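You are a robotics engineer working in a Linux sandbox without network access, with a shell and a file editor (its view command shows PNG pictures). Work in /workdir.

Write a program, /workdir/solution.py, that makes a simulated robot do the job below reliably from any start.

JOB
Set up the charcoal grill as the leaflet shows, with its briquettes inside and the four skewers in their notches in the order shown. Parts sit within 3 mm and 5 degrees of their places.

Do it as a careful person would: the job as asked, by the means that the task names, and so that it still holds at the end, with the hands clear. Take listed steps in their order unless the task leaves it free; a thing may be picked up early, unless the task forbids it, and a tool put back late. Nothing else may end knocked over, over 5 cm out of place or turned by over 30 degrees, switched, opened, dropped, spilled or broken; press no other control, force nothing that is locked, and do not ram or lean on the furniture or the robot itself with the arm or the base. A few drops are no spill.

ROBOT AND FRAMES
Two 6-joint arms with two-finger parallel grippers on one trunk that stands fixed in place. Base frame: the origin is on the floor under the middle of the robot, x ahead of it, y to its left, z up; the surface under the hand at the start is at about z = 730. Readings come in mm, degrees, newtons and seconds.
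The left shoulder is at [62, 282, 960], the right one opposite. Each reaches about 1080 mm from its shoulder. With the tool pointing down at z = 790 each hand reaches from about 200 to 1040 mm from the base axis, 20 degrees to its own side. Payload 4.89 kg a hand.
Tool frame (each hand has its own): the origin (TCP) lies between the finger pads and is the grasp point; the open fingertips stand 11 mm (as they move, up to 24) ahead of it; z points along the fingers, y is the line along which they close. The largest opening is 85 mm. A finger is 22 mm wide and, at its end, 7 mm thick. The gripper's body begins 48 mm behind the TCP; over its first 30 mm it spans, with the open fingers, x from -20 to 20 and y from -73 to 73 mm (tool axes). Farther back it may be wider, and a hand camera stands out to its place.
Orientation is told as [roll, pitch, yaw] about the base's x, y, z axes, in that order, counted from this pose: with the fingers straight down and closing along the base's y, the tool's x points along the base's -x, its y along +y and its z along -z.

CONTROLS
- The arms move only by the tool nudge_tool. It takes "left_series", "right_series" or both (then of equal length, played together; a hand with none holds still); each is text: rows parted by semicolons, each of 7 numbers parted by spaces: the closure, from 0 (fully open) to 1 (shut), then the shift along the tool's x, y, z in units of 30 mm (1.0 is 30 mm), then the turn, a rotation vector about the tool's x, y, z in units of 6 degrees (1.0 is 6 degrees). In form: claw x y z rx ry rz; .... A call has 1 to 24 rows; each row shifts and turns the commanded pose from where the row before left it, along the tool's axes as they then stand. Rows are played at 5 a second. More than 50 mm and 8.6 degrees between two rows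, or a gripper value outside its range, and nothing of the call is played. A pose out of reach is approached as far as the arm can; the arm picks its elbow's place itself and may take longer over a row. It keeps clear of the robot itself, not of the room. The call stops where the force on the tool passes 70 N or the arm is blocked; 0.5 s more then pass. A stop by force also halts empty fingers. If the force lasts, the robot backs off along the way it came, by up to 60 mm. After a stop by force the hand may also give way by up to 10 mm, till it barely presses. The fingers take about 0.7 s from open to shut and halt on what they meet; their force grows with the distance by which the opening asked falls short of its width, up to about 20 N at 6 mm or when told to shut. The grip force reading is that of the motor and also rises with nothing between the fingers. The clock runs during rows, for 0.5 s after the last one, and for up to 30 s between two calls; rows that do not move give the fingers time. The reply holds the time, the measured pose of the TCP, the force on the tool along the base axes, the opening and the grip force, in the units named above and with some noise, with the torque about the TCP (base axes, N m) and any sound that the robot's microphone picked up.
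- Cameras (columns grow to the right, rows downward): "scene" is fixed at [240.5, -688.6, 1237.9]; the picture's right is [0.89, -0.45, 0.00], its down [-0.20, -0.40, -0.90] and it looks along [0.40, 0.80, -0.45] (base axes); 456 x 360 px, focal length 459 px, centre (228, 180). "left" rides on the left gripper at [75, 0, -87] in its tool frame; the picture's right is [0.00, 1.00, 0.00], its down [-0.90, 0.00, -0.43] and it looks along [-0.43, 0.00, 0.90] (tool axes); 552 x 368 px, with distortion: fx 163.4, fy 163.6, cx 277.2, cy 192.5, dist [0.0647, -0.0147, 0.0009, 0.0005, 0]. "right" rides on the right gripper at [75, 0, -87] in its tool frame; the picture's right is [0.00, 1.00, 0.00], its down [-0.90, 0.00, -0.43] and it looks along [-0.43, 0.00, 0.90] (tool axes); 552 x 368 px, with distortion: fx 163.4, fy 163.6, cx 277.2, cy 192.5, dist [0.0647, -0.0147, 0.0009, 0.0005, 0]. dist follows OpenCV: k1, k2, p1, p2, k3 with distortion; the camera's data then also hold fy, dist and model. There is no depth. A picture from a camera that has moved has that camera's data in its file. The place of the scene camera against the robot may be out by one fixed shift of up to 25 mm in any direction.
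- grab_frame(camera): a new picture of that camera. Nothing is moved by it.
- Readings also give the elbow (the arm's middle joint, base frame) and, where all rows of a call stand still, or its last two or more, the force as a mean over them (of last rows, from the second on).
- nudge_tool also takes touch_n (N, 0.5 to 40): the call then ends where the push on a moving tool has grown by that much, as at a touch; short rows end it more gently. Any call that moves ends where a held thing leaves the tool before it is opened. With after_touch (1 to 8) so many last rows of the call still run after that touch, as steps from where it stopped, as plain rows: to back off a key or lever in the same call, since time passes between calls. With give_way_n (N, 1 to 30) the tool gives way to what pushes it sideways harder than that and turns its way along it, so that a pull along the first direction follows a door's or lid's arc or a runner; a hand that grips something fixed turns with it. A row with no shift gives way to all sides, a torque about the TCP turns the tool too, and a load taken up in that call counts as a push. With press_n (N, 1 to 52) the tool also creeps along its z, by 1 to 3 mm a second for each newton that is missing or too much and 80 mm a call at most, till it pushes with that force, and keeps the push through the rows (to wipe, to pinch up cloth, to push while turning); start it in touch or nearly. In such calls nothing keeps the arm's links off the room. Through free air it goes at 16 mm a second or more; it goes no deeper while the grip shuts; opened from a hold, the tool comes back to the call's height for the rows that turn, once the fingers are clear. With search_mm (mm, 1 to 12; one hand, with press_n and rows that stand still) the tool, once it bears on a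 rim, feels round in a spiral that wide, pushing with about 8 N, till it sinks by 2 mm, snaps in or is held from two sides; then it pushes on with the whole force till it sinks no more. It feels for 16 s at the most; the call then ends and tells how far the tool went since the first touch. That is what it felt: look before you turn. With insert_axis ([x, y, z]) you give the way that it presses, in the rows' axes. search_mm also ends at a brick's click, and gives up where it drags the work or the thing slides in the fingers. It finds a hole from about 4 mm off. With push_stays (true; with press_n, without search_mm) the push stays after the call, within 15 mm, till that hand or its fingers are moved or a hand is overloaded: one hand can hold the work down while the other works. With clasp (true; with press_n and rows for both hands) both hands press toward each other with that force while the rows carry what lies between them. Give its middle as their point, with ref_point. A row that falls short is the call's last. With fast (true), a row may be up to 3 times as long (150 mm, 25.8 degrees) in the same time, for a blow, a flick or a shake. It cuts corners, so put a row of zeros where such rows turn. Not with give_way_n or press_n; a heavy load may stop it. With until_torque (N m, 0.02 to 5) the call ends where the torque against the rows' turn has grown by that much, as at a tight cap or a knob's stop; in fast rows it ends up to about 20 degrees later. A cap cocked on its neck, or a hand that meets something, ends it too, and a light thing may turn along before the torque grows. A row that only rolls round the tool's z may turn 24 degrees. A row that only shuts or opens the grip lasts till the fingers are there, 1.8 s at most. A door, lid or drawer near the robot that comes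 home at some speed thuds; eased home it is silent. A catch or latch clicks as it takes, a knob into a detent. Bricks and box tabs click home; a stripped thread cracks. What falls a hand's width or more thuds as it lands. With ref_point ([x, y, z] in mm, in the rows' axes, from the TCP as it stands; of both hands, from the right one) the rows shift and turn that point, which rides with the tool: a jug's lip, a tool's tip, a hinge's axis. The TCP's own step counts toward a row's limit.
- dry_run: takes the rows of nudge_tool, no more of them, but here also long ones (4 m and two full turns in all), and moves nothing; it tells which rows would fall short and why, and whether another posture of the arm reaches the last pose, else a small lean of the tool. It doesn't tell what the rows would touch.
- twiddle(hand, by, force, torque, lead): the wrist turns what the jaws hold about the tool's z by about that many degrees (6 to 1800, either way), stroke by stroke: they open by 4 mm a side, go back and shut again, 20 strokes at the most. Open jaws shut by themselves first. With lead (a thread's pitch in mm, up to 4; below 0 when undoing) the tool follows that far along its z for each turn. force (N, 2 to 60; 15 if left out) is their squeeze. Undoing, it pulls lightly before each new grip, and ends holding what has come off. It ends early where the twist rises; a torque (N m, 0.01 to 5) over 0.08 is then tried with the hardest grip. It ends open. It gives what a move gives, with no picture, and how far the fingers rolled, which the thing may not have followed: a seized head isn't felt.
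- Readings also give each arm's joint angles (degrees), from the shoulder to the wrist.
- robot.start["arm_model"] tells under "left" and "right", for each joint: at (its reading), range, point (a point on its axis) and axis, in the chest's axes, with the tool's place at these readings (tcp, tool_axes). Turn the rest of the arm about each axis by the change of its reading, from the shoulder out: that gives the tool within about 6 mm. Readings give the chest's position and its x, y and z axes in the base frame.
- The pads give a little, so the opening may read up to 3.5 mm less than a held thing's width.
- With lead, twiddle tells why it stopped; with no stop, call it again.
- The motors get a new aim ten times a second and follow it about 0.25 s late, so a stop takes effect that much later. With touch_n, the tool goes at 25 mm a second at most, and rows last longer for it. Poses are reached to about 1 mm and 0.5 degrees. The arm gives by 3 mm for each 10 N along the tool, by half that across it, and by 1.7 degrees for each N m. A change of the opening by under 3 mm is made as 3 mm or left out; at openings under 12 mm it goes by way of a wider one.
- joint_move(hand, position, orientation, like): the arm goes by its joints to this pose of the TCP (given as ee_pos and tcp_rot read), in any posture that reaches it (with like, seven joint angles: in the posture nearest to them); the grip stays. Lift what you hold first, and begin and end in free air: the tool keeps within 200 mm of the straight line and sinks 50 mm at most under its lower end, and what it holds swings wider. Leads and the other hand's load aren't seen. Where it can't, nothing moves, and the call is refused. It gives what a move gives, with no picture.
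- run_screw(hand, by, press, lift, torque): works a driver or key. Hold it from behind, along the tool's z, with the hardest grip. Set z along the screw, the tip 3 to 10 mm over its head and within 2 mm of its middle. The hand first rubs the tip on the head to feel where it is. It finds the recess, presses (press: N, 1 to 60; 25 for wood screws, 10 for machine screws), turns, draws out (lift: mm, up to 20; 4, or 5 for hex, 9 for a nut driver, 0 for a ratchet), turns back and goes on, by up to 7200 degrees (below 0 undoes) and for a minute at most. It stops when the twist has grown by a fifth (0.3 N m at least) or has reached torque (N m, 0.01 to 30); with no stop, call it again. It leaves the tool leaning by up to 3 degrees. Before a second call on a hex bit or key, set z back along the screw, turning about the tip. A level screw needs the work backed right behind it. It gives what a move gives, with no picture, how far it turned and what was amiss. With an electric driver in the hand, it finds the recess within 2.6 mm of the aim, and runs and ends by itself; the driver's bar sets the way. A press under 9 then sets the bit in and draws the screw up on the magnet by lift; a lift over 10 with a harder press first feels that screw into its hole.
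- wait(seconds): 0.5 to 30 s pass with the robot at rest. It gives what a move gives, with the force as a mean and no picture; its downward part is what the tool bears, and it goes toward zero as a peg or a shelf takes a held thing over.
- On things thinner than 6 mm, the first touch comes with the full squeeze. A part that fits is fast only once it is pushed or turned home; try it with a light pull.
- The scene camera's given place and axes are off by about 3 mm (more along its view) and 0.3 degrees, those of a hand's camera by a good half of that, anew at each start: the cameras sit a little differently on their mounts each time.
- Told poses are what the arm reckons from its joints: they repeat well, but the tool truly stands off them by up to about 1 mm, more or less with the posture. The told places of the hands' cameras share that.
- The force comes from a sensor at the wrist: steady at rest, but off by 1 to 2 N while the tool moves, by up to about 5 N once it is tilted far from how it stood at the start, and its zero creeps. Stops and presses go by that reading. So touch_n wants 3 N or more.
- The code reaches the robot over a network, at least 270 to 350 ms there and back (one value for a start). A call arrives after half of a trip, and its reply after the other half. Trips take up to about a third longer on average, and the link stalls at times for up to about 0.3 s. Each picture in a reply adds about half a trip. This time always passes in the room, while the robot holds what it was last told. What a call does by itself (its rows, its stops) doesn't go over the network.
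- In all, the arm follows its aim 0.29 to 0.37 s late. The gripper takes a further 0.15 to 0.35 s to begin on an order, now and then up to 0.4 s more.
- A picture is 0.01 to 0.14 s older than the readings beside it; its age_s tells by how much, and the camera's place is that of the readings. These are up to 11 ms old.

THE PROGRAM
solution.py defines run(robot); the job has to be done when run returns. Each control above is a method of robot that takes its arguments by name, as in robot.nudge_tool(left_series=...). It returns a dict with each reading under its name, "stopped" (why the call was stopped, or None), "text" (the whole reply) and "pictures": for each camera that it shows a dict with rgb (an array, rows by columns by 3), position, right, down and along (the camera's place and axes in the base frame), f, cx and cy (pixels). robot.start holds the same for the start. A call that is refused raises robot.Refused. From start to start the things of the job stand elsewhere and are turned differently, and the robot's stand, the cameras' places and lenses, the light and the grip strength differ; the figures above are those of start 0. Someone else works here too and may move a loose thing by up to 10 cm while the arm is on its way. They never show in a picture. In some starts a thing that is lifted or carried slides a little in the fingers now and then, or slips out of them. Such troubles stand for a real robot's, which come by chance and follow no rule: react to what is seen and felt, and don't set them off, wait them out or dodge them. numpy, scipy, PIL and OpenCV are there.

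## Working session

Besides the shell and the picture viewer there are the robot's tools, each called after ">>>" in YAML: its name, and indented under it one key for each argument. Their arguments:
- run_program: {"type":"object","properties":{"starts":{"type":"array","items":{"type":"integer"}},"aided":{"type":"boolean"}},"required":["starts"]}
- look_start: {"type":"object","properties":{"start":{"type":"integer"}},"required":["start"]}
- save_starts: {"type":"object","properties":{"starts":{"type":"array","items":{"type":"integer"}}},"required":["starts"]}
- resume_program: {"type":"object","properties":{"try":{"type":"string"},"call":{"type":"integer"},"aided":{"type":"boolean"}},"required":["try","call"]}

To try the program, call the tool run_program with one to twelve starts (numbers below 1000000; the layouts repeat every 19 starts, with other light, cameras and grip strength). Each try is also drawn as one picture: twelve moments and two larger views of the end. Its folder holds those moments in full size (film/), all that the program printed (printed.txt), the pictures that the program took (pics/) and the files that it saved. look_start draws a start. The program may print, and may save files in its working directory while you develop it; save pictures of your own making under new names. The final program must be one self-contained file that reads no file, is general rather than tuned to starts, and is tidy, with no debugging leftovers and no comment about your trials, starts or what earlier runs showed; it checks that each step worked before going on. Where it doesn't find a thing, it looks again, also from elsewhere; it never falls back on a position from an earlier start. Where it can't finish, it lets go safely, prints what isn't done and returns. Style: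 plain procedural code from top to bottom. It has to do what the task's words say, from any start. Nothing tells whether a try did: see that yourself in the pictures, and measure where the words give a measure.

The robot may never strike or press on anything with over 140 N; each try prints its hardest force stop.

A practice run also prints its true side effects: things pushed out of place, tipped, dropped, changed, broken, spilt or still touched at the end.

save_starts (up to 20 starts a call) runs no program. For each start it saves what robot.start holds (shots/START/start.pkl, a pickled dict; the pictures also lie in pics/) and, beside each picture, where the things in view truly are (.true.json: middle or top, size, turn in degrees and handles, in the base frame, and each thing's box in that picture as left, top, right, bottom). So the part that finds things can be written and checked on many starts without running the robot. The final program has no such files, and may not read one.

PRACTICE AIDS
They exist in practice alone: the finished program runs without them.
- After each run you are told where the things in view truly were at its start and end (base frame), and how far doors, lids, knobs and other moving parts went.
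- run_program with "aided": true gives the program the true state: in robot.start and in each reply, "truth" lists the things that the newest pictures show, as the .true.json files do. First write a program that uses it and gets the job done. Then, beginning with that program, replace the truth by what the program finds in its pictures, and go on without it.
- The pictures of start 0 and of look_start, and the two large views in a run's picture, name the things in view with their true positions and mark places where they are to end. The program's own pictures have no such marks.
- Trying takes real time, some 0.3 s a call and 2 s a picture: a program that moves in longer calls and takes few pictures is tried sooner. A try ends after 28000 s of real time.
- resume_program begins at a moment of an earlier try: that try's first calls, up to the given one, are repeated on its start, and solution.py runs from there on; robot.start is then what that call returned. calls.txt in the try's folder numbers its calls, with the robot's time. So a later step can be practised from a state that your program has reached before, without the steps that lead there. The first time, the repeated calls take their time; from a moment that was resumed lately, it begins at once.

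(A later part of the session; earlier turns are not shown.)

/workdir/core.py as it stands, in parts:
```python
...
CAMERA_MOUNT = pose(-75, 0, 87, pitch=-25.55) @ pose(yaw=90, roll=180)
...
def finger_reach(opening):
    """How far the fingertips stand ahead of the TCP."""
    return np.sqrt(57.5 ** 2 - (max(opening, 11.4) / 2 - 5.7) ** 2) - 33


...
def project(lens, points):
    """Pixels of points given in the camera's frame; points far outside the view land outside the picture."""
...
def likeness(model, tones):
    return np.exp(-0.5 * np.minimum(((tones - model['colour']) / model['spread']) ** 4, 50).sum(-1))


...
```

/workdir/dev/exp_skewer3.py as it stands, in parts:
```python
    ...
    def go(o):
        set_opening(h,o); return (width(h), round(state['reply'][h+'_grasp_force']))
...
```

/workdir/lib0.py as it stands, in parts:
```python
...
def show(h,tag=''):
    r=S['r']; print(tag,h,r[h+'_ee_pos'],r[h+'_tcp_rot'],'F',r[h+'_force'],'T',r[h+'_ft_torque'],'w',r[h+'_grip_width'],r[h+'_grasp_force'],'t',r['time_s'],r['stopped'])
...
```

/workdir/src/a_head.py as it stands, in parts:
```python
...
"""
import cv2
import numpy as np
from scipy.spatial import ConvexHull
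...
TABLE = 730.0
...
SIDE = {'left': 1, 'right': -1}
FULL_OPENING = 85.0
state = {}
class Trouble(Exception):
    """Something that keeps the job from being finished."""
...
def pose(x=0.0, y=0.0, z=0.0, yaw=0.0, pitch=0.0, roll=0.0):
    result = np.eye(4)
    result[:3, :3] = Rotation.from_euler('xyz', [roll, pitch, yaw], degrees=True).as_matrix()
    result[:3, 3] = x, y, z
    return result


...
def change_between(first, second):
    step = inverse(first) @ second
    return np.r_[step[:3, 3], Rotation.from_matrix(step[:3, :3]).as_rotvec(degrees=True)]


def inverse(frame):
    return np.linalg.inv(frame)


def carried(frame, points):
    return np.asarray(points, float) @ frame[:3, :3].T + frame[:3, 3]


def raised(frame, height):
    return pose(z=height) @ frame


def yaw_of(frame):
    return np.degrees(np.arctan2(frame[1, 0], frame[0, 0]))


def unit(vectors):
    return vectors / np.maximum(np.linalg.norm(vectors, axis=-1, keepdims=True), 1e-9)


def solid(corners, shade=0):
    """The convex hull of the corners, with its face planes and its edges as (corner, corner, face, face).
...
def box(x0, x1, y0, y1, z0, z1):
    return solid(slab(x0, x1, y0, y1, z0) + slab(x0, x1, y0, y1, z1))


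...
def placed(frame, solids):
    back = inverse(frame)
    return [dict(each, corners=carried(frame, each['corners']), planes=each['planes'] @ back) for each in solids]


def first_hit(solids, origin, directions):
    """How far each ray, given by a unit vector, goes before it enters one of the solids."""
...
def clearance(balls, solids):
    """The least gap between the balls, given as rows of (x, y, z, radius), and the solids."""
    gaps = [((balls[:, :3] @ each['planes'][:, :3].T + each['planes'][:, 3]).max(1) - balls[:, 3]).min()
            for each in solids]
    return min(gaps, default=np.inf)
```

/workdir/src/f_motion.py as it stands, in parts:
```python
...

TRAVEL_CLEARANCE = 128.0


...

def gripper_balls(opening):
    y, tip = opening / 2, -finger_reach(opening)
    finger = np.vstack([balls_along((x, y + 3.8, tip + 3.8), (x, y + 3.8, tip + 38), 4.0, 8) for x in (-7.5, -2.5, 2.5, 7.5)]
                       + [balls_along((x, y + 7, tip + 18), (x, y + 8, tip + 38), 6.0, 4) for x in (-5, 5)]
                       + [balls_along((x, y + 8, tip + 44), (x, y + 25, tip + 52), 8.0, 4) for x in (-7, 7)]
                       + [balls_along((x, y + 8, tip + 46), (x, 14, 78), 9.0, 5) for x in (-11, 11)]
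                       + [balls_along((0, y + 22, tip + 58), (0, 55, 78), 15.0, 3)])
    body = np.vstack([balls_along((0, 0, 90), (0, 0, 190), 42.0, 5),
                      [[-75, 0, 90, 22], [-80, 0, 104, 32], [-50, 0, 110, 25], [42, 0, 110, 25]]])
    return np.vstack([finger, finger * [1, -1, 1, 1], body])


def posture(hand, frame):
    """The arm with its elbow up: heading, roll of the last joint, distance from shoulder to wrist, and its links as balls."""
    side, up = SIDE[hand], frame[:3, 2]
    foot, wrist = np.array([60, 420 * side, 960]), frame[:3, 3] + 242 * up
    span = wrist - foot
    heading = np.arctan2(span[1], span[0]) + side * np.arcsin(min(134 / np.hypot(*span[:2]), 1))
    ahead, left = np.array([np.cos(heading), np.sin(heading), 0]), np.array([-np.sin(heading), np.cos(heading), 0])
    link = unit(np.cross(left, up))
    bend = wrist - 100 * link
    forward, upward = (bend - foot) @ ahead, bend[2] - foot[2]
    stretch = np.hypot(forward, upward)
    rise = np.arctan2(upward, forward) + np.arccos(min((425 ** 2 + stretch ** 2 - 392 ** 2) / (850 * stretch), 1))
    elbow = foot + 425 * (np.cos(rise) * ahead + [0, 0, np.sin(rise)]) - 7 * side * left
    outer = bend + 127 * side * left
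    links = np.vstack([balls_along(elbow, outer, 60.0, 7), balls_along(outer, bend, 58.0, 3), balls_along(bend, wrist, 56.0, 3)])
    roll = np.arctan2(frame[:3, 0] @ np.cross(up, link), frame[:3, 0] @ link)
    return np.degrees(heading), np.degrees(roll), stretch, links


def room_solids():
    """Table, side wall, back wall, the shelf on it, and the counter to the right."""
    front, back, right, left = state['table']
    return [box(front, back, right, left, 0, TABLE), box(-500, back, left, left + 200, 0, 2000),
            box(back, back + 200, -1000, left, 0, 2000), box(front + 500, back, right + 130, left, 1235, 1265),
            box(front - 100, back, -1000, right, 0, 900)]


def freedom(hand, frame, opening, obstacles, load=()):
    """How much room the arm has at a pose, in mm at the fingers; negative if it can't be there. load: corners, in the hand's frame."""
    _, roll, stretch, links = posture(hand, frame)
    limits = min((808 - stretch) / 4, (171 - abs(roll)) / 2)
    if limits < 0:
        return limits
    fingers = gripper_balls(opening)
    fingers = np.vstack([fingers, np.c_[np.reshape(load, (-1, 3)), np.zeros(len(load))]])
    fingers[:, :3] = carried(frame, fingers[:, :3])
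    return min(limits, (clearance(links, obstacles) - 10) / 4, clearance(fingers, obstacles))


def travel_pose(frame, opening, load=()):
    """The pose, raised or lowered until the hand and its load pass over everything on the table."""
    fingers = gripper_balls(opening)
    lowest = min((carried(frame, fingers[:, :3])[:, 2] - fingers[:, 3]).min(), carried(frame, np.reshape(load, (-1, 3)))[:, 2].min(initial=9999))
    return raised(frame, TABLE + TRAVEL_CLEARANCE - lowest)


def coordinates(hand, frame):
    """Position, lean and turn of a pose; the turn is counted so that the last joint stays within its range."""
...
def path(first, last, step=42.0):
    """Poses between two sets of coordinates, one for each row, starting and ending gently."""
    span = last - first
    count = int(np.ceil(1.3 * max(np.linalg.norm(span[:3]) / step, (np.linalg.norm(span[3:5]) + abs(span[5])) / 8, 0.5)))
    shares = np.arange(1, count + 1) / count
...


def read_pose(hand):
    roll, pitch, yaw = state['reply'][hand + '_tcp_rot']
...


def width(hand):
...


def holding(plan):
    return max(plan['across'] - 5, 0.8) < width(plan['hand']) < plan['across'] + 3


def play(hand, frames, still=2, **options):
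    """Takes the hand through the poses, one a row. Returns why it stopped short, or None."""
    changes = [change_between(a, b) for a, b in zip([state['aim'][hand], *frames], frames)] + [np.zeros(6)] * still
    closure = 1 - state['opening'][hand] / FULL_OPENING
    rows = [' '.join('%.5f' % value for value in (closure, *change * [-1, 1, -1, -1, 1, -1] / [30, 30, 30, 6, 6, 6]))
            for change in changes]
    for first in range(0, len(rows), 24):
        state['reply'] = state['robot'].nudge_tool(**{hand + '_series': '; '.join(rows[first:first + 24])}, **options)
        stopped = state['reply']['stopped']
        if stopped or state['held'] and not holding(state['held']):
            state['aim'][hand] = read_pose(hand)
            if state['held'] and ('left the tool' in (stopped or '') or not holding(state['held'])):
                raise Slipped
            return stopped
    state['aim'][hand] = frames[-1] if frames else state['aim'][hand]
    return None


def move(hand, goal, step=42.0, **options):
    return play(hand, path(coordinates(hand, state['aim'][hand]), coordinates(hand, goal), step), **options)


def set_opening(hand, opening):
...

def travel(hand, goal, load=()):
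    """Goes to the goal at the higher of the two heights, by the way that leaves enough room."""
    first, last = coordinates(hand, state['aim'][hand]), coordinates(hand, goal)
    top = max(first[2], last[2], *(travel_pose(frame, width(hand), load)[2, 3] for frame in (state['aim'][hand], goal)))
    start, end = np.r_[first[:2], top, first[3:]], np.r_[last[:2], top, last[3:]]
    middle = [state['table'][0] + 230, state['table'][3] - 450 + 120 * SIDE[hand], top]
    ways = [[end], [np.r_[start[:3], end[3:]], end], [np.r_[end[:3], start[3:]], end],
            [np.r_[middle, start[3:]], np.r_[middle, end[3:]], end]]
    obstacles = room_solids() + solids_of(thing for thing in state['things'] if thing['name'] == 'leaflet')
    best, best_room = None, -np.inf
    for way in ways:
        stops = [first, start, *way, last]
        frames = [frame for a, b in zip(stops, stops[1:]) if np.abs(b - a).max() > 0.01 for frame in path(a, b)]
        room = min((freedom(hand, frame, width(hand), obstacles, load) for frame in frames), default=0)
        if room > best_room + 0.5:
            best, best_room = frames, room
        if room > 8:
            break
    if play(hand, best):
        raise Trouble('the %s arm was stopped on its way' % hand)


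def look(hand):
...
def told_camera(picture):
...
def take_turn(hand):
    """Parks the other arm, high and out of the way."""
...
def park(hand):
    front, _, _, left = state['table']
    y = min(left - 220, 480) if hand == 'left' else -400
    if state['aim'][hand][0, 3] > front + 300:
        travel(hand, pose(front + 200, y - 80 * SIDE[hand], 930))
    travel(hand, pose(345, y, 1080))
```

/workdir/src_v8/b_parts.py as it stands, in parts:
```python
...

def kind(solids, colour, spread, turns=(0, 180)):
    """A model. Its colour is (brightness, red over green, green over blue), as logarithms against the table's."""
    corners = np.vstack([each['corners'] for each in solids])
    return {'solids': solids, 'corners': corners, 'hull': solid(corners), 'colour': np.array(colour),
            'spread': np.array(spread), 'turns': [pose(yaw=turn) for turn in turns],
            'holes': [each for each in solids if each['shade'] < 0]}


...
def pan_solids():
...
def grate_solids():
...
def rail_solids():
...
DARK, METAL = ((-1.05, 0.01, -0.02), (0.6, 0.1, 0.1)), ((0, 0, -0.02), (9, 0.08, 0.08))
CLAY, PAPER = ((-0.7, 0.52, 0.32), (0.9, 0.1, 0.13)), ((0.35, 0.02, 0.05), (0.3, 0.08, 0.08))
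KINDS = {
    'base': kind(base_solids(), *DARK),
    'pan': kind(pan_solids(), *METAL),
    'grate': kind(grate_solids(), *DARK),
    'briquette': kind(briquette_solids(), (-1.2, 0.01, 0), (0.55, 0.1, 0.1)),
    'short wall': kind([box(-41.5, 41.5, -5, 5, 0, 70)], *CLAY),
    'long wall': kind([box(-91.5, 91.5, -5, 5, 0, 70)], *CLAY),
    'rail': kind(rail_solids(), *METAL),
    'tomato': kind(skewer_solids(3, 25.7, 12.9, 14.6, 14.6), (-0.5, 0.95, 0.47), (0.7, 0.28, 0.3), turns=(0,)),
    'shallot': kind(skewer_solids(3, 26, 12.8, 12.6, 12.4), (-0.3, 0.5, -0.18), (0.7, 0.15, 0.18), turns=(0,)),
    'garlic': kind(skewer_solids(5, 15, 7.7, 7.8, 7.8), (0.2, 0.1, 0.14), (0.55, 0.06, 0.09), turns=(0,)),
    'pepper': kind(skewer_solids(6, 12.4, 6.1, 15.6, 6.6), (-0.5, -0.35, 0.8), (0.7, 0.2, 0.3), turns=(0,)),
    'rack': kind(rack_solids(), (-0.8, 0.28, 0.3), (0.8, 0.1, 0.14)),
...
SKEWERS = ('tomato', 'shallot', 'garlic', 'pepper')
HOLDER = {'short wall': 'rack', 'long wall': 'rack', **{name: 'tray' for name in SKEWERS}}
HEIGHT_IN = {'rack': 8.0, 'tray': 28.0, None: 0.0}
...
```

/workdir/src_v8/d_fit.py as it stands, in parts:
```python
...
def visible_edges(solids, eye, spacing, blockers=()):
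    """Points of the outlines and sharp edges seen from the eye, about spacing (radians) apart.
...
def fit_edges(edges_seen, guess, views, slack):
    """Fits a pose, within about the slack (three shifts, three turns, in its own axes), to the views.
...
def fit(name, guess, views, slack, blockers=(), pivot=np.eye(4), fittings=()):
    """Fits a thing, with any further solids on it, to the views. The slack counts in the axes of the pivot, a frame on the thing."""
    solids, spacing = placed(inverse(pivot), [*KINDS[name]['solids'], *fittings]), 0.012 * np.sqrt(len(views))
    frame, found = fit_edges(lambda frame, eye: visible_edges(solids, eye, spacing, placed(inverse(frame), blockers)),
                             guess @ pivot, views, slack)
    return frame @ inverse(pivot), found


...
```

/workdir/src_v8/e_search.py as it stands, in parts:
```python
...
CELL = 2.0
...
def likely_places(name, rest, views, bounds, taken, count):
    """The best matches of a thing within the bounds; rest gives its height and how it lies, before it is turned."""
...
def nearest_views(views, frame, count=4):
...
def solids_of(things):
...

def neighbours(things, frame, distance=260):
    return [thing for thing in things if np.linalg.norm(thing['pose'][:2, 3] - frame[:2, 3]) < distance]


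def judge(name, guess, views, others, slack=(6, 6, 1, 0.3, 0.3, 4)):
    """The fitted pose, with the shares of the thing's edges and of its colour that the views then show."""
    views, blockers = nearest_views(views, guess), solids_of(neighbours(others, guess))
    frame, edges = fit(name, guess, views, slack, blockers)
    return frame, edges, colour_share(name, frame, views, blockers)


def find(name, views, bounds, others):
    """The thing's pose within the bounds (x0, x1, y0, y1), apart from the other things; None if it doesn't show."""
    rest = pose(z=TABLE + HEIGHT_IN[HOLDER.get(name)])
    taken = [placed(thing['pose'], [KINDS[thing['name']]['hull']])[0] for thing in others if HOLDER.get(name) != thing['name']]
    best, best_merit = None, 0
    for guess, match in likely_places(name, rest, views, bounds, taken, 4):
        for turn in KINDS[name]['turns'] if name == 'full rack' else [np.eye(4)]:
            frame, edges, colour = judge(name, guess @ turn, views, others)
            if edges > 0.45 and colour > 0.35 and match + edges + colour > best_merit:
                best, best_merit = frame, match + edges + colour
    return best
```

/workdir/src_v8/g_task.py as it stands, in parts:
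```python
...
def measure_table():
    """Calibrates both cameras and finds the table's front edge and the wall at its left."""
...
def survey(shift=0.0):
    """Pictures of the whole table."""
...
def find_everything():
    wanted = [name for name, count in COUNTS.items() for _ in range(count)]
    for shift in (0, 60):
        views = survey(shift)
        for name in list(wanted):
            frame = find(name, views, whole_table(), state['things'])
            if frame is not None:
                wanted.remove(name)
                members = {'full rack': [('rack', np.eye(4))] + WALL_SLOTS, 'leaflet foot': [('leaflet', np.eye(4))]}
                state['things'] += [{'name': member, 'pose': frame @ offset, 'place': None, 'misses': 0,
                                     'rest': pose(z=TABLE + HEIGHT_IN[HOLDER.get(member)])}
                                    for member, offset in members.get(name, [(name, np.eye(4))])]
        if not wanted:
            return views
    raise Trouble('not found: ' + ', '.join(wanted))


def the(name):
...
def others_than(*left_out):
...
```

```bash
cd /workdir && . ./env.sh && rm -rf src_v9 && cp -r src src_v9 && python - <<'E'
from dev.sub import sub
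sub('src/a_head.py',
('''def unit(vectors):''','''def tilt_of(frame):
    return np.degrees(np.arccos(np.clip(frame[2, 2], -1, 1)))


def unit(vectors):'''))
sub('src/b_parts.py',
('''def kind(solids, colour, spread, turns=(0, 180)):
    """A model. Its colour is (brightness, red over green, green over blue), as logarithms against the table's."""
    corners = np.vstack([each['corners'] for each in solids])
    return {'solids': solids, 'corners': corners, 'hull': solid(corners), 'colour': np.array(colour),
            'spread': np.array(spread), 'turns': [pose(yaw=turn) for turn in turns],
            'holes': [each for each in solids if each['shade'] < 0]}
''','''def kind(solids, colour, spread, alike=((0, 0),), lying=((0, 0),), turns=(0, 180), rolls=(0,)):
    """A model. Its colour is (brightness, red over green, green over blue), as logarithms against the table's.

    alike: the (pitch, roll) that leave its looks unchanged; lying: those in which it can lie, the best first;
    turns: the yaws in which it may sit in its place; rolls: those that don't matter, though they change its looks.
    """
    corners = np.vstack([each['corners'] for each in solids])
    middle = (corners.min(0) + corners.max(0)) / 2
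    attitudes = [pose(0, 0, 0, 0, *angles) @ pose(*-middle) for angles in lying]
    return {'solids': solids, 'corners': corners, 'hull': solid(corners), 'middle': middle, 'colour': np.array(colour),
            'spread': np.array(spread), 'holes': [each for each in solids if each['shade'] < 0],
            'turns': [pose(yaw=turn) for turn in turns], 'rolls': [pose(roll=roll) for roll in rolls],
            'symmetries': [pose(*middle, yaw, *angles) @ pose(*-middle) for yaw in (0, 180) for angles in alike],
            'rests': [raised(each, TABLE - carried(each, corners)[:, 2].min()) for each in attitudes]}
'''),
('''KINDS = {
''','''WALL = {'alike': [(0, 0), (0, 180)], 'lying': [(0, 0), (90, 0), (0, 90)]}
SKEWER = {'alike': [(0, roll) for roll in range(0, 360, 2)], 'turns': (0,)}
KINDS = {
'''),
('''kind(pan_solids(), *METAL)''','''kind(pan_solids(), *METAL, lying=[(0, 0), (0, 180)])'''),
('''kind(grate_solids(), *DARK)''','''kind(grate_solids(), *DARK, lying=[(0, 0), (0, 180)])'''),
('''(-1.2, 0.01, 0), (0.55, 0.1, 0.1)),''','''(-1.2, 0.01, 0), (0.55, 0.1, 0.1),
                      alike=[(pitch, 0) for pitch in range(0, 360, 60)], lying=[(0, 0), (0, 90)]),'''),
('''kind([box(-41.5, 41.5, -5, 5, 0, 70)], *CLAY)''','''kind([box(-41.5, 41.5, -5, 5, 0, 70)], *CLAY, **WALL)'''),
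('''kind([box(-91.5, 91.5, -5, 5, 0, 70)], *CLAY)''','''kind([box(-91.5, 91.5, -5, 5, 0, 70)], *CLAY, **WALL)'''),
('''kind(rail_solids(), *METAL)''','''kind(rail_solids(), *METAL, lying=[(0, 0), (0, 123), (0, 90)])'''),
('''(0.7, 0.28, 0.3), turns=(0,))''','''(0.7, 0.28, 0.3), **SKEWER)'''),
('''(0.7, 0.15, 0.18), turns=(0,))''','''(0.7, 0.15, 0.18), **SKEWER)'''),
('''(0.55, 0.06, 0.09), turns=(0,))''','''(0.55, 0.06, 0.09), **SKEWER)'''),
('''(0.7, 0.2, 0.3), turns=(0,))''','''(0.7, 0.2, 0.3), **SKEWER,
                   rolls=(0, 45, 90, 135))'''))
sub('src/d_fit.py',
('''    solids, spacing = placed(inverse(pivot), [*KINDS[name]['solids'], *fittings]), 0.012 * np.sqrt(len(views))
    frame, found = fit_edges(lambda frame, eye: visible_edges(solids, eye, spacing, placed(inverse(frame), blockers)),
                             guess @ pivot, views, slack)
    return frame @ inverse(pivot), found
''','''    spacing, results = 0.012 * np.sqrt(len(views)), []
    for roll in KINDS[name]['rolls']:
        solids = placed(inverse(pivot) @ roll, [*KINDS[name]['solids'], *fittings])
        results.append(fit_edges(lambda frame, eye: visible_edges(solids, eye, spacing, placed(inverse(frame), blockers)),
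                                 guess @ pivot, views, slack))
    frame, found = max(results, key=lambda result: result[1])
    return frame @ inverse(pivot), found
'''))
sub('src/e_search.py',
('''    """The fitted pose, with the shares of the thing's edges and of its colour that the views then show."""
    views, blockers = nearest_views(views, guess), solids_of(neighbours(others, guess))
    frame, edges = fit(name, guess, views, slack, blockers)
''','''    """The fitted pose, with the shares of the thing's edges and of its colour that the views then show.

    The slack counts in level axes through the thing's middle.
    """
    views, blockers = nearest_views(views, guess), solids_of(neighbours(others, guess))
    pivot = inverse(guess) @ pose(*middle_of(name, guess), yaw_of(guess))
    frame, edges = fit(name, guess, views, slack, blockers, pivot)
'''),
('''def neighbours(''','''def middle_of(name, frame):
    return carried(frame, KINDS[name]['middle'])


def top_of(thing):
    return carried(thing['pose'], KINDS[thing['name']]['corners'])[:, 2].max()


def most_alike(name, frame, before):
    """Of the poses in which a thing looks the same, the one that is most upright and most like the one before."""
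    return max((frame @ each for each in KINDS[name]['symmetries']),
               key=lambda each: 4 * each[2, 2] + np.trace(before[:3, :3].T @ each[:3, :3]))


def neighbours('''))
sub('src/f_motion.py',
('''TRAVEL_CLEARANCE = 128.0
''','''TRAVEL_HEIGHT = 128.0
'''),
('''    fingers = gripper_balls(opening)
    lowest = min((carried(frame, fingers[:, :3])[:, 2] - fingers[:, 3]).min(), carried(frame, np.reshape(load, (-1, 3)))[:, 2].min(initial=9999))
    return raised(frame, TABLE + TRAVEL_CLEARANCE - lowest)
''','''    balls = hand_balls(frame, opening, load)
    tops = [top_of(thing) + 18 for thing in others_than(state['held'] and state['held']['thing']) if thing['name'] != 'leaflet']
    return raised(frame, max([TABLE + TRAVEL_HEIGHT, *tops]) - (balls[:, 2] - balls[:, 3]).min())


def drawn_back(frame, height):
    """The hand's pose that much higher; over the first stretch the pads keep to their planes."""
    closing = frame[:3, 1]
    return pose(*min(height, 30) * unit([0, 0, 1] - closing[2] * closing)) @ raised(frame, max(height - 30, 0))
'''),
('''def posture(hand, frame):''','''def hand_balls(frame, opening, load):
    """The hand at a pose, as balls. The load is given by its corners, in the hand's frame."""
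    balls = np.vstack([gripper_balls(opening), np.c_[np.reshape(load, (-1, 3)), np.zeros(len(load))]])
    return np.c_[carried(frame, balls[:, :3]), balls[:, 3]]


def posture(hand, frame):'''),
('''def gripper_balls(opening):''','''@cache
def gripper_balls(opening):'''),
('''negative if it can't be there. load: corners, in the hand's frame."""''','''negative if it can't be there."""'''),
('''    fingers = gripper_balls(opening)
    fingers = np.vstack([fingers, np.c_[np.reshape(load, (-1, 3)), np.zeros(len(load))]])
    fingers[:, :3] = carried(frame, fingers[:, :3])
    return min(limits, (clearance(links, obstacles) - 10) / 4, clearance(fingers, obstacles))
''','''    return min(limits, (clearance(links, obstacles) - 10) / 4, clearance(hand_balls(frame, opening, load), obstacles))
'''),
('''    """Table, side wall, back wall, the shelf on it, and the counter to the right."""''','''    """Table, side wall, back wall, the shelf on it, the counter to the right, and the leaflet."""'''),
('''            box(front - 100, back, -1000, right, 0, 900)]''','''            box(front - 100, back, -1000, right, 0, 900), *solids_of(each for each in state['things'] if each['name'] == 'leaflet')]'''),
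('''    return max(plan['across'] - 5, 0.8) < width(plan['hand']) < plan['across'] + 3
''','''    return max(plan['across'] - 6, plan['squeeze'] + 0.9) < width(plan['hand']) < plan['across'] + 3
'''),
('''    changes = [change_between(a, b) for a, b in zip([state['aim'][hand], *frames], frames)] + [np.zeros(6)] * still
    closure = 1 - state['opening'][hand] / FULL_OPENING
    rows = [' '.join('%.5f' % value for value in (closure, *change * [-1, 1, -1, -1, 1, -1] / [30, 30, 30, 6, 6, 6]))
            for change in changes]
    for first in range(0, len(rows), 24):
        state['reply'] = state['robot'].nudge_tool(**{hand + '_series': '; '.join(rows[first:first + 24])}, **options)
        stopped = state['reply']['stopped']
        if stopped or state['held'] and not holding(state['held']):
            state['aim'][hand] = read_pose(hand)
            if state['held'] and ('left the tool' in (stopped or '') or not holding(state['held'])):
                raise Slipped
            return stopped
    state['aim'][hand] = frames[-1] if frames else state['aim'][hand]
    return None
''','''    closure = 1 - state['opening'][hand] / FULL_OPENING
    frames = frames + [[state['aim'][hand], *frames][-1]] * still
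    for first in range(0, len(frames), 24):
        aims = frames[first:first + 24]
        changes = [change_between(a, b) for a, b in zip([state['aim'][hand], *aims], aims)]
        rows = [' '.join('%.5f' % value for value in (closure, *change * [-1, 1, -1, -1, 1, -1] / [30, 30, 30, 6, 6, 6]))
                for change in changes]
        state['reply'] = state['robot'].nudge_tool(**{hand + '_series': '; '.join(rows)}, **options)
        stopped = state['reply']['stopped']
        if not stopped and np.any(np.abs(change_between(aims[-1], read_pose(hand))) > [15, 15, 15, 5, 5, 5]):
            stopped = 'fell short'
        slipped = state['held'] and ('left the tool' in (stopped or '') or not holding(state['held']))
        state['aim'][hand] = read_pose(hand) if stopped else aims[-1]
        if slipped:
            raise Slipped
        if stopped:
            return stopped
    return None
'''),
('''    """Goes to the goal at the higher of the two heights, by the way that leaves enough room."""
    first, last = coordinates(hand, state['aim'][hand]), coordinates(hand, goal)
    top = max(first[2], last[2], *(travel_pose(frame, width(hand), load)[2, 3] for frame in (state['aim'][hand], goal)))
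    start, end = np.r_[first[:2], top, first[3:]], np.r_[last[:2], top, last[3:]]
    middle = [state['table'][0] + 230, state['table'][3] - 450 + 120 * SIDE[hand], top]
    ways = [[end], [np.r_[start[:3], end[3:]], end], [np.r_[end[:3], start[3:]], end],
            [np.r_[middle, start[3:]], np.r_[middle, end[3:]], end]]
    obstacles = room_solids() + solids_of(thing for thing in state['things'] if thing['name'] == 'leaflet')
    best, best_room = None, -np.inf
    for way in ways:
        stops = [first, start, *way, last]
''','''    """Goes to the goal over the things on the table, by the way that leaves enough room."""
    first, last = coordinates(hand, state['aim'][hand]), coordinates(hand, goal)
    safe = max(travel_pose(frame, width(hand), load)[2, 3] for frame in [state['aim'][hand], *path(first, last)])
    ways = []
    for top in (max(first[2], last[2], safe), safe):
        start, end = np.r_[first[:2], top, first[3:]], np.r_[last[:2], top, last[3:]]
        middle = [state['table'][0] + 230, state['table'][3] - 450 + 120 * SIDE[hand], top]
        ways += [[start, end], [start, np.r_[start[:3], end[3:]], end], [start, np.r_[end[:3], start[3:]], end],
                 [start, np.r_[middle, start[3:]], np.r_[middle, end[3:]], end]]
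    obstacles, best, best_room = room_solids(), None, -np.inf
    for way in ways:
        stops = [first, *way, last]
'''),
('''    if play(hand, best):
        raise Trouble('the %s arm was stopped on its way' % hand)
''','''    if best_room < -8:
        raise Trouble('the %s arm finds no free way' % hand)
    if play(hand, best):
        raise Trouble('the %s arm was stopped on its way' % hand)
'''),
('''    if state['aim'][hand][0, 3] > front + 300:
        travel(hand, pose(front + 200, y - 80 * SIDE[hand], 930))
''',''''''))
sub('src/a_head.py',('import cv2\n','from functools import cache\n\nimport cv2\n'))
sub('src/g_task.py',
('''                state['things'] += [{'name': member, 'pose': frame @ offset, 'place': None, 'misses': 0,
                                     'rest': pose(z=TABLE + HEIGHT_IN[HOLDER.get(member)])}
''','''                state['things'] += [{'name': member, 'pose': frame @ offset, 'rest': usual_rest(member), 'place': None,
                                     'fallen': False, 'misses': 0, 'tries': 0}
'''),
('''        if not wanted:
            return views
''','''        if not wanted:
            return
'''))
sub('src/e_search.py',
('''def find(name, views, bounds, others):''','''def usual_rest(name):
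    return pose(z=TABLE + HEIGHT_IN[HOLDER.get(name)])


def find(name, views, bounds, others):'''),
('''    rest = pose(z=TABLE + HEIGHT_IN[HOLDER.get(name)])
    taken''','''    taken'''),
('''likely_places(name, rest, views, bounds, taken, 4)''','''likely_places(name, usual_rest(name), views, bounds, taken, 4)'''))
E
python --version
cat > src/e_tumble.py <<'E'


# ---------------------------------------------------------------- searching for a part that has fallen

HUNT_REACH = 330


@cache
def outlines(name):
    """For viewing directions all round a part: points of its edges with their directions, and points of its faces."""
    model, random = KINDS[name], np.random.default_rng(0)
    heights, angles = np.linspace(-0.995, 0.995, 200), 2.39996 * np.arange(200)
    sides = np.c_[np.sqrt(1 - heights ** 2) * np.cos(angles), np.sqrt(1 - heights ** 2) * np.sin(angles), heights]
    solids, seen = placed(pose(*-model['middle']), model['solids']), []
    for eye in 280 * sides:
        points, directions, _ = visible_edges(solids, eye, 0.006)
        rays = unit(random.uniform(-1, 1, (1500, 3)) * np.ptp(model['corners'], axis=0) / 2 - eye)
        depths = first_hit(solids, eye, rays)
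        faces = (eye + rays * np.minimum(depths, 999)[:, None])[np.isfinite(depths)]
        kept = np.linspace(0, len(points) - 1, 48).astype(int)
        seen.append(np.vstack([points[kept] + directions[kept], points[kept], np.resize(faces, (24, 3))]))
    return np.float32(sides), np.float32(seen)


def evidence(name, view, others):
    """What a view shows beyond the other things: the distance to an edge of each direction, the part's colour, and the depth."""
    eye, tones, shape = view['camera'][:3, 3], view['tones'][::2, ::2], view['free'].shape
    rays = view['rays'].reshape(-1, 3) @ view['camera'][:3, :3].T
    depth, explained = np.full(tones.shape[:2], 9999.0), np.full(tones.shape[:2], likeness(KINDS[name], np.zeros(3)))
    for thing in others:
        reach = first_hit(solids_of([thing]), eye, rays).reshape(depth.shape)
        explained = np.where(reach < depth, likeness(KINDS[thing['name']], tones), explained)
        depth = np.minimum(depth, reach)
    colour = likeness(KINDS[name], tones) * (1.4 - 0.9 * explained) - 0.4
    dx, dy = (cv2.Sobel(view['image'], cv2.CV_32F, *order) * 4 / (1.5 + view['grain']) for order in ((1, 0), (0, 1)))
    edges = cv2.Canny(np.int16(dx), np.int16(dy), 20, 36, L2gradient=True) * (view['free'] > 0.99)
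    across = np.arctan2(2 * (dx * dy).sum(2), (dx * dx - dy * dy).sum(2)) / 2
    known = project(view['lens'], carried(inverse(view['camera']), visible_edges(solids_of(others), eye, 0.005)[0]))
    bare = np.ones(shape, np.uint8)
    bare[tuple(np.clip(np.rint(known[:, ::-1]).astype(int), 0, np.subtract(shape, 1)).T)] = 0
    edges *= cv2.erode(bare, np.ones((3, 3)))
    distances = [cv2.distanceTransform(np.uint8((edges == 0) | (np.abs(np.cos(across - along)) > 0.3)), cv2.DIST_L2, 3)
                 for along in np.arange(12) * np.pi / 12]
    return {'view': view, 'distances': np.array(distances), 'colour': np.float32(colour),
            'depth': np.float32(depth * (view['free'][::2, ::2] > 0.9))}


def agreement(name, middles, turns, evidences, blur):
    """How well the part explains the evidence, for many places of its middle and turns (matrices) at once."""
    sides, seen = outlines(name)
    total = np.zeros(len(middles))
    for each in evidences:
        camera, (rows, columns) = each['view']['camera'], each['view']['free'].shape
        side = (np.einsum('nji,nj->ni', turns, camera[:3, 3] - middles) @ sides.T).argmax(1)
        points = seen[side] @ np.float32(turns.transpose(0, 2, 1) @ camera[:3, :3]) + np.float32(carried(inverse(camera), middles))[:, None]
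        pixels = project(each['view']['lens'], points)
        along = pixels[:, :48] - pixels[:, 48:96]
        direction = np.rint(np.arctan2(along[..., 1], along[..., 0]) * 12 / np.pi).astype(int) % 12
        x, y = np.moveaxis(np.clip(pixels[:, 48:] + 0.5, 0, [columns - 1, rows - 1]).astype(int), 2, 0)
        shown = np.linalg.norm(points[:, 48:], axis=2) < each['depth'][y // 2, x // 2] + 5
        on_edge = np.exp(-0.5 * (each['distances'][direction, y[:, :48], x[:, :48]] / blur) ** 2)
        total += ((on_edge - 0.15) * shown[:, :48]).mean(1) + 0.6 * (each['colour'][y[:, 48:] // 2, x[:, 48:] // 2] * shown[:, 48:]).mean(1)
    return total / len(evidences)


def height_map(things, centre):
    y, x = np.mgrid[-HUNT_REACH:HUNT_REACH:CELL, -HUNT_REACH:HUNT_REACH:CELL]
    depths = first_hit(solids_of(things), np.r_[centre, TABLE + 1e5], unit(np.c_[x.ravel(), y.ravel(), np.full(x.size, -1e5)]))
    return cv2.erode(np.float32(TABLE + np.maximum(1e5 - depths, 0)).reshape(x.shape), np.ones((3, 3)))


def hunt(name, views, centre, others):
    """Poses in which the part may lie or lean near the centre, the likeliest first: random ones, bettered step by step."""
    model, random = KINDS[name], np.random.default_rng(0)
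    others = neighbours(others, pose(*centre), 400)
    evidences, heights = [evidence(name, view, others) for view in views], height_map(others, centre)
    skin = random.permutation(outlines(name)[1][:, 48:].reshape(-1, 3))[:120]

    def rate(middles, turns, blur):
        points = skin @ np.float32(turns.transpose(0, 2, 1))
        cells = np.clip((points[..., :2] + np.float32(middles[:, None, :2] - centre + HUNT_REACH)) / CELL + 0.5, 0, len(heights) - 1).astype(int)
        lowest = (heights[cells[..., 1], cells[..., 0]] - points[..., 2]).max(1)
        middles[:, 2] = np.maximum(middles[:, 2], lowest)
        return agreement(name, middles, turns, evidences, blur) - (middles[:, 2] - lowest) / 150

    def turned(vectors):
        return Rotation.from_rotvec(vectors, degrees=True).as_matrix()

    count = 60000
    middles = np.c_[centre + random.normal(0, 65, (count, 2)), np.zeros(count)]
    turns = (turned(random.normal(0, random.choice([0, 8, 25], (count, 1)), (count, 3))) @ turned(random.uniform(0, [0, 0, 360], (count, 3)))
             @ random.choice([rest[:3, :3] for rest in model['rests']], count))
    scores = np.concatenate([rate(middles[first:first + 5000], turns[first:first + 5000], 6) for first in range(0, count, 5000)])
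    for kept, blur, step, rounds in ((3000, 5, 7, 10), (1000, 3, 4, 25), (300, 2, 2, 40), (80, 1.2, 1, 60)):
        best = np.argsort(-scores)[:kept]
        middles, turns = middles[best], turns[best]
        scores = rate(middles, turns, blur)
        for _ in range(rounds):
            steps = random.normal(0, step, (kept, 6)) * (random.random((kept, 6)) < 0.5)
            new_middles, new_turns = middles + steps[:, :3], turns @ turned(steps[:, 3:] * 80 / np.hypot(*[np.roll(np.ptp(skin, axis=0), k) for k in (1, 2)]))
            new_scores = rate(new_middles, new_turns, blur)
            better = new_scores > scores
            middles[better], turns[better], scores[better] = new_middles[better], new_turns[better], new_scores[better]
    frames = np.tile(np.eye(4), (len(scores), 1, 1))
    frames[:, :3, :3], frames[:, :3, 3] = turns, middles
    return [(frames[index] @ pose(*-model['middle']), scores[index]) for index in np.argsort(-scores)]
E
cat > src/g_update.py <<'E'


# ---------------------------------------------------------------- keeping track of the things

def levelled(thing):
    """The thing's pose, at the height and in the attitude in which it rests."""
    return pose(*thing['pose'][:2, 3], 0, yaw_of(thing['pose'] @ inverse(thing['rest']))) @ thing['rest']


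def settle(thing, frame, anew=False):
    """Notes a thing's new pose, and with the base's that of all parts in it. Anew: its height and attitude have changed."""
    thing['pose'] = frame
    if anew:
        thing['rest'] = pose(*-frame[:2, 3]) @ frame
    for each in state['things']:
        if each['place'] is not None and thing['name'] == 'base':
            each['pose'] = frame @ each['place']


def sight(thing, view):
    """Brings a thing's pose up to date from a view; False if it doesn't show where it was."""
    frame, edges, colour = judge(thing['name'], levelled(thing), [view], others_than(thing), (6, 6, 0.7, 0.3, 0.3, 4))
    shows = edges > 0.5 and colour > 0.15
    if shows:
        settle(thing, frame)
    return shows


def sight_base(views, slack=(4, 4, 0.7, 0.3, 0.3, 2)):
    """Like sight, for the base together with the walls and rails that it carries."""
    base = the('base')
    fitted = [thing for thing in state['things'] if thing['place'] is not None and top_of(thing) > TABLE + 85]
    frame, edges = fit('base', levelled(base), views, slack, solids_of(neighbours(others_than(base, *fitted), base['pose'])),
                       fittings=solids_of(dict(thing, pose=thing['place']) for thing in fitted))
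    if edges > 0.45:
        settle(base, frame)
    return edges > 0.45


def look_round(hand, centre):
    """Pictures of a place on the table from several sides."""
    front, _, right, left = state['table']
    state['opening'][hand], views = FULL_OPENING, []
    for ahead, aside, yaw in ((-70, 0, 0), (10, 100, -50), (110, 0, 0), (10, -100, 50)):
        x, y = np.clip(centre + [ahead, aside], [front + 70, right + 150], [front + 415, left - 195])
        goal = raised(travel_pose(pose(x, y, pitch=-15 * (x > front + 400)) @ pose(yaw=yaw), FULL_OPENING), 40)
        if freedom(hand, goal, FULL_OPENING, room_solids()) > 0:
            travel(hand, goal)
            views.append(look(hand))
    return views if len(views) > 1 else nearest_views(survey(), pose(*centre, TABLE))


def take_stock(hand, thing):
    """Looks round a thing that isn't where it should be, and brings it and its neighbours up to date."""
    centre = middle_of(thing['name'], thing['pose'])[:2]
    views = look_round(hand, centre)
    others = others_than(thing)
    guess, score = hunt(thing['name'], views, centre, others)[0]
    frame, edges, colour = judge(thing['name'], most_alike(thing['name'], guess, thing['pose']), views, others, (2, 2, 2, 2, 2, 2))
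    settle(thing, frame, anew=True)
E
cat > src/h_plan.py <<'E'


# ---------------------------------------------------------------- planning a grasp

def grasp(frame, across, opening, cost=0, squeeze=0, tips=(0,)):
    """A way to hold a part. The frame's y is the closing line, and the fingertips reach down to its origin.

    across: the part's width there; squeeze: the opening asked; tips: sideways leans that the part follows when it is gripped.
    """
    return {'frame': frame, 'across': across, 'opening': opening, 'cost': cost, 'squeeze': squeeze, 'tips': tips}


def food_grasps(across, squeeze, opening):
    """A skewer is held by its middle piece, and gently: a full squeeze can break its stick."""
    return [grasp(pose(z=depth), across, opening, cost, squeeze) for depth, cost in ((-7.5, 0), (-5, 2))]


WALL_GRASPS = [grasp(pose(z=41), 10, 24)] + [grasp(pose(0, 3.6 * side, 35, roll=90 * side), 70, 85, 2) for side in (1, -1)]
GRASPS = {
    'pan': [grasp(pose(z=7), 76, 85)],
    'grate': [grasp(pose(z=7.5), 74.8, 85), grasp(pose(z=11.8, yaw=90), 34, 50, 3)],
    'briquette': [grasp(pose(z=6.8), 56, 72), grasp(pose(z=3.5, yaw=90), 27, 43, 1)],
    'short wall': WALL_GRASPS,
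    'long wall': WALL_GRASPS,
    'rail': [grasp(pose(z=8), 3.8, 22, tips=(0, -8, 8, -14, 14))]
            + [grasp(pose(0, -2.9 * side, 2.9, roll=90 * side), 5.8, 18, 2) for side in (1, -1)],
    'tomato': food_grasps(27.5, 22, 42),
    'shallot': food_grasps(23, 17.5, 38),
    'garlic': food_grasps(15.3, 10.5, 30),
    'pepper': food_grasps(32.5, 27, 44),
}
# Each kind's places in the base's frame, and how far above them it first comes near its guides.
PLACES = {
    'pan': ([pose(0, 0, 20)], 4.6),
    'grate': ([pose(0, 0, 31.8)], 6.5),
    'briquette': ([pose(x * 31.3, 0, 42.2) for x in (-2, 2, -1, 1, 0)], 9.8),
    'short wall': ([pose(x, 0, 20, 90) for x in (-100.1, 100.1)], 70.3),
    'long wall': ([pose(0, y, 20) for y in (-50, 50)], 70.3),
    'rail': ([pose(0, y, 90.3) for y in (-50, 50)], 13.0),
    **{name: ([pose(66 - 44 * index, 0, 98.3, -90)], 12.2) for index, name in enumerate(SKEWERS)},
}
STEEPEST = 58


def grips(name):
    """The hand's poses on a part: for each grasp both ways round, and with leans about the closing line."""
    for each in GRASPS[name]:
        back = pose(z=finger_reach(each['across']) - 4)
        for turn, lean, tip in product((0, 180), range(-56, 57, 8), each['tips']):
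            pinch = each['frame'] @ pose(0, 0, 4 + 11 * abs(np.sin(np.radians(lean))) + abs(tip) / 10, turn, lean)
            yield dict(each, take=pinch @ pose(roll=tip) @ back, hold=pinch @ back, pinch=pinch, cost=each['cost'] + abs(tip) / 4,
                       release=min(each['across'] + 10, each['opening']), load=carried(inverse(pinch @ back), KINDS[name]['corners']))


def room_at(hand, frame, opening, things, load=()):
    """The least room on the way down to a pose."""
    obstacles = room_solids() + solids_of(neighbours(things, frame, 450))
    top = travel_pose(frame, opening, load)[2, 3] - frame[2, 3]
    room = np.inf
    for height in (0, top, *np.arange(12, top, 25)):
        room = min(room, freedom(hand, drawn_back(frame, height), opening, obstacles))
        if room < 0:
            break
    return room


def ways_to_take(thing):
    """The grips, each with its hand, for which there is room where the thing lies; the easiest first."""
    options = []
    for hand, grip in product(SIDE, grips(thing['name'])):
        pick = thing['pose'] @ grip['take']
        if tilt_of(pick) < STEEPEST:
            _, roll, stretch, _ = posture(hand, pick)
            cost = grip['cost'] + tilt_of(pick) / 16 + stretch / 400 + 0.4 * (hand == state['parked']) + abs(roll) / 300
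            options.append(dict(grip, thing=thing, hand=hand, roll=roll, cost=cost))
    for plan in sorted(options, key=lambda option: option['cost']):
        room = room_at(plan['hand'], thing['pose'] @ plan['take'], plan['opening'], others_than(thing) + [thing])
        if room > 0.4:
            yield dict(plan, cost=plan['cost'] + 4 / room, least=plan['cost'])


def plan_transfer(plans, targets):
    """The best of the ways to take a thing, with the one of the targets to which it brings it; None if there is none."""
    best = None
    for plan in plans:
        if best and plan['least'] >= best['cost']:
            break
        hand, others = plan['hand'], others_than(plan['thing'])
        for index, target in enumerate(targets):
            put = target @ plan['hold']
            cost = plan['cost'] + tilt_of(put) / 16 + index / 200
            if tilt_of(put) > STEEPEST or best and cost >= best['cost']:
                continue
            room = min(room_at(hand, put, opening, others, plan['load']) for opening in (plan['across'], plan['release']))
            cost += abs(posture(hand, put)[1] - plan['roll']) / 200 + 2 / max(room, 0.5)
            if room > 0.5 and (not best or cost < best['cost']):
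                best = dict(plan, target=target, cost=cost)
    return best


def free_spots(thing, rest):
    """Poses on the bare table where the thing can be put down to be taken anew, the roomiest first."""
    front, _, right, left = state['table']
    obstacles = solids_of(others_than(thing))
    radius = np.linalg.norm(carried(rest, KINDS[thing['name']]['corners'])[:, :2], axis=1).max()
    spots = []
    for x, y in product(np.arange(front + radius + 40, front + 400, 30), np.arange(right + 200, left - 200, 30)):
        room = min(clearance(np.array([[x, y, TABLE + z, radius]]), obstacles) for z in (3, 16))
        if room > 15:
            spots.append((np.linalg.norm([x, y] - thing['pose'][:2, 3]) / 10 - min(room, 90), x, y))
    return [pose(x, y, 0, yaw) @ rest for _, x, y in sorted(spots)[:12:3] for yaw in range(0, 360, 45)]


def way_stations(name):
    """The attitudes in which a part may be put down on the table, the best first. A tipped rail falls onto its foot."""
    tipped = [pose(z=TABLE + 6.6, roll=42), pose(z=TABLE + 6.6, roll=-42)] if name == 'rail' else []
    on_other_end = [KINDS[name]['rests'][1] @ pose(yaw=180)] if 'wall' in name else []
    rests = KINDS[name]['rests']
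    return [rests[0], *tipped, *on_other_end, *rests[1:]]


def free_places(name):
    taken = [thing['place'] for thing in state['things'] if thing['name'] == name and thing['place'] is not None]
    return [place @ turn for place in PLACES[name][0] for turn in KINDS[name]['turns']
            if all(np.linalg.norm((other - place)[:3, 3]) > 10 for other in taken)]


def next_move(name):
    """The plan for taking a loose part of a kind: to a place in the base, or else to a better attitude on the table."""
    base = the('base')['pose']
    loose = sorted((thing for thing in state['things'] if thing['name'] == name and thing['place'] is None),
                   key=lambda thing: (not thing['fallen'], np.linalg.norm(thing['pose'][:2, 3] - base[:2, 3])))
    for thing in loose:
        plan = plan_transfer(ways_to_take(thing), [base @ place for place in free_places(name)])
        if plan:
            return dict(plan, place=inverse(base) @ plan['target'])
        plans = list(ways_to_take(thing))
        for rest in way_stations(name) if plans else []:
            plan = plan_transfer(plans, free_spots(thing, rest))
            if plan:
                return dict(plan, place=None)
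    raise Trouble('the %s cannot be reached' % name)
E
cat > src/i_act.py <<'E'


# ---------------------------------------------------------------- taking and placing

HARD_TO_SEE = ('briquette', 'short wall', 'long wall')
NUDGES = [(0, 0), (0, 0), (1.3, 0), (-1.3, 0), (0, 1.3), (0, -1.3)]


def withdraw(hand, load=()):
    start = state['aim'][hand]
    move(hand, drawn_back(start, 28), 9, still=0)
    above = travel_pose(state['aim'][hand], width(hand), load)
    if above[2, 3] > state['aim'][hand][2, 3]:
        move(hand, above, 25)


def close_on(plan):
    """Shuts the fingers on the thing; True if they hold it. Pepper pods may turn upright between them."""
    set_opening(plan['hand'], plan['squeeze'])
    if plan['thing']['name'] == 'pepper' and not holding(plan):
        plan.update(across=12.5, squeeze=0, release=24)
        set_opening(plan['hand'], 0)
    return holding(plan)


def pick_up(plan):
    """Takes the thing and lifts it. False if it wasn't where the plan had it, or didn't come."""
    hand, thing, planned = plan['hand'], plan['thing'], plan['thing']['pose']
    take_turn(hand)
    state['opening'][hand] = plan['opening']
    travel(hand, travel_pose(drawn_back(planned @ plan['take'], 30), plan['opening']))
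    above = max(top_of(thing) + 22 - (planned @ plan['pinch'])[2, 3], 25)
    for stage in range(2):
        if not sight(thing, look(hand)):
            take_stock(hand, thing)
            return False
        if np.abs(change_between(planned, thing['pose'])).max() > 6:
            return False
        hold = thing['pose'] @ plan['take']
        move(hand, drawn_back(hold, above), 25, still=2 - stage)
    if play(hand, [drawn_back(hold, height) for height in np.linspace(above, 0, int(above / 4) + 2)[1:]], touch_n=6) or not close_on(plan):
        set_opening(hand, plan['opening'])
        withdraw(hand)
        take_stock(hand, thing)
        return False
    plan['held'] = plan['taken'] = inverse(plan['hold'])
    plan['origin'], state['held'] = thing['pose'], plan
    withdraw(hand, plan['load'])
    return True


def sight_in_hand(plan, view):
    """Measures how the thing sits in the fingers. True if that is as it was taken."""
    name, own, down = plan['thing']['name'], [dict(view, camera=view['mount'])], -view['where'][2, :3]
    near, near_edges = fit(name, plan['taken'], own, (0.5, 0.2, 0.4, 0.2, 0.3, 0.2), pivot=plan['pinch'])
    far, far_edges = max((fit(name, pose(*sunk * down) @ plan['taken'], own, (5, 0.3, 4, 0.3, 4, 0.3), pivot=plan['pinch'])
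                          for sunk in (0, 7, 15, 23)), key=lambda result: result[1])
    slid = far_edges > max(near_edges + 0.15, 0.5)
    plan['held'] = far if slid and name not in HARD_TO_SEE else near
    plan['thing']['pose'] = view['where'] @ plan['held']
    return not slid


def way_in(name):
    """The legs by which a part goes in, each as (x, y, z, pitch, roll) against its place and whether it stops at a touch.

    A wall dips one end between its guides first, and the pan one corner; that is slid home before the part is levelled.
    """
    entry = PLACES[name][1]
    if name == 'pan':
        return [([(-2.5, -2.5, 14, 1.5, -3), (-2.5, -2.5, 5.6, 1.5, -3)], True), ([(1.4, 1.4, 5.6, 1.5, -3)], False),
                ([(1.2, 1.2, 2.2, 0, 0), (0.4, 0.4, 1.8, 0, 0)], False), ([(0.4, 0.4, -3, 0, 0)], True)]
    steps = [(0, 0, entry + 5, 0, 0), (0, 0, max(entry - 6, 3.5), 0, 0)]
    if 'wall' in name:
        dip = np.degrees(4 / KINDS[name]['corners'][:, 0].max())
        steps = [(-2.2, 0, entry + 9, dip, 0), (-2.2, 0, entry - 0.5, dip, 0), (0.8, 0, entry - 0.5, dip, 0),
                 (0.8, 0, entry - 5, 0, 0), (0, 0, entry - 12, 0, 0)]
    return [(steps + [(0, 0, 3, 0, 0), (0, 0, -3, 0, 0)], True)]


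def let_go(plan):
    hand = plan['hand']
    settle(plan['thing'], read_pose(hand) @ plan['held'], anew=True)
    state['held'] = None
    set_opening(hand, plan['release'])
    withdraw(hand)


def set_down(plan, where):
    """Lowers the held thing until it stands at a pose outside the grill, and lets go."""
    hand, goal = plan['hand'], where @ inverse(plan['held'])
    travel(hand, travel_pose(goal, plan['across'], plan['load']), plan['load'])
    move(hand, raised(goal, -4), 5, still=0, touch_n=6)
    let_go(plan)
    settle(plan['thing'], where, anew=True)


def put_aside(plan):
    """Puts the held thing back, or on the bare table if it had fallen."""
    for rest in way_stations(plan['thing']['name']) if plan['thing']['fallen'] else []:
        aside = plan_transfer([plan], free_spots(plan['thing'], rest))
        if aside:
            return set_down(plan, aside['target'])
    return set_down(plan, plan['origin'])


def insert(plan):
    """Brings the held thing to its place in the base. Tells whether it is 'in', 'blocked', or the base is 'gone'."""
    hand, thing, base = plan['hand'], plan['thing'], the('base')
    legs, entry = way_in(thing['name']), PLACES[thing['name']][1]
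    first = legs[0][0][0]

    def goal(x, y, z, pitch, roll):
        nudge = pose(*NUDGES[thing['misses'] % len(NUDGES)])
        return base['pose'] @ plan['place'] @ nudge @ pose(x, y, z, 0, pitch, roll) @ inverse(plan['held'])

    travel(hand, travel_pose(goal(*first), plan['across'], plan['load']), plan['load'])
    for attempt in range(2):
        for stage in range(2):
            view = look(hand)
            sight_in_hand(plan, view)
            if not sight_base([view]) and stage:
                return 'gone'
            start = goal(*first)
            move(hand, raised(start, max(state['aim'][hand][2, 3] - start[2, 3], 0)), still=1)
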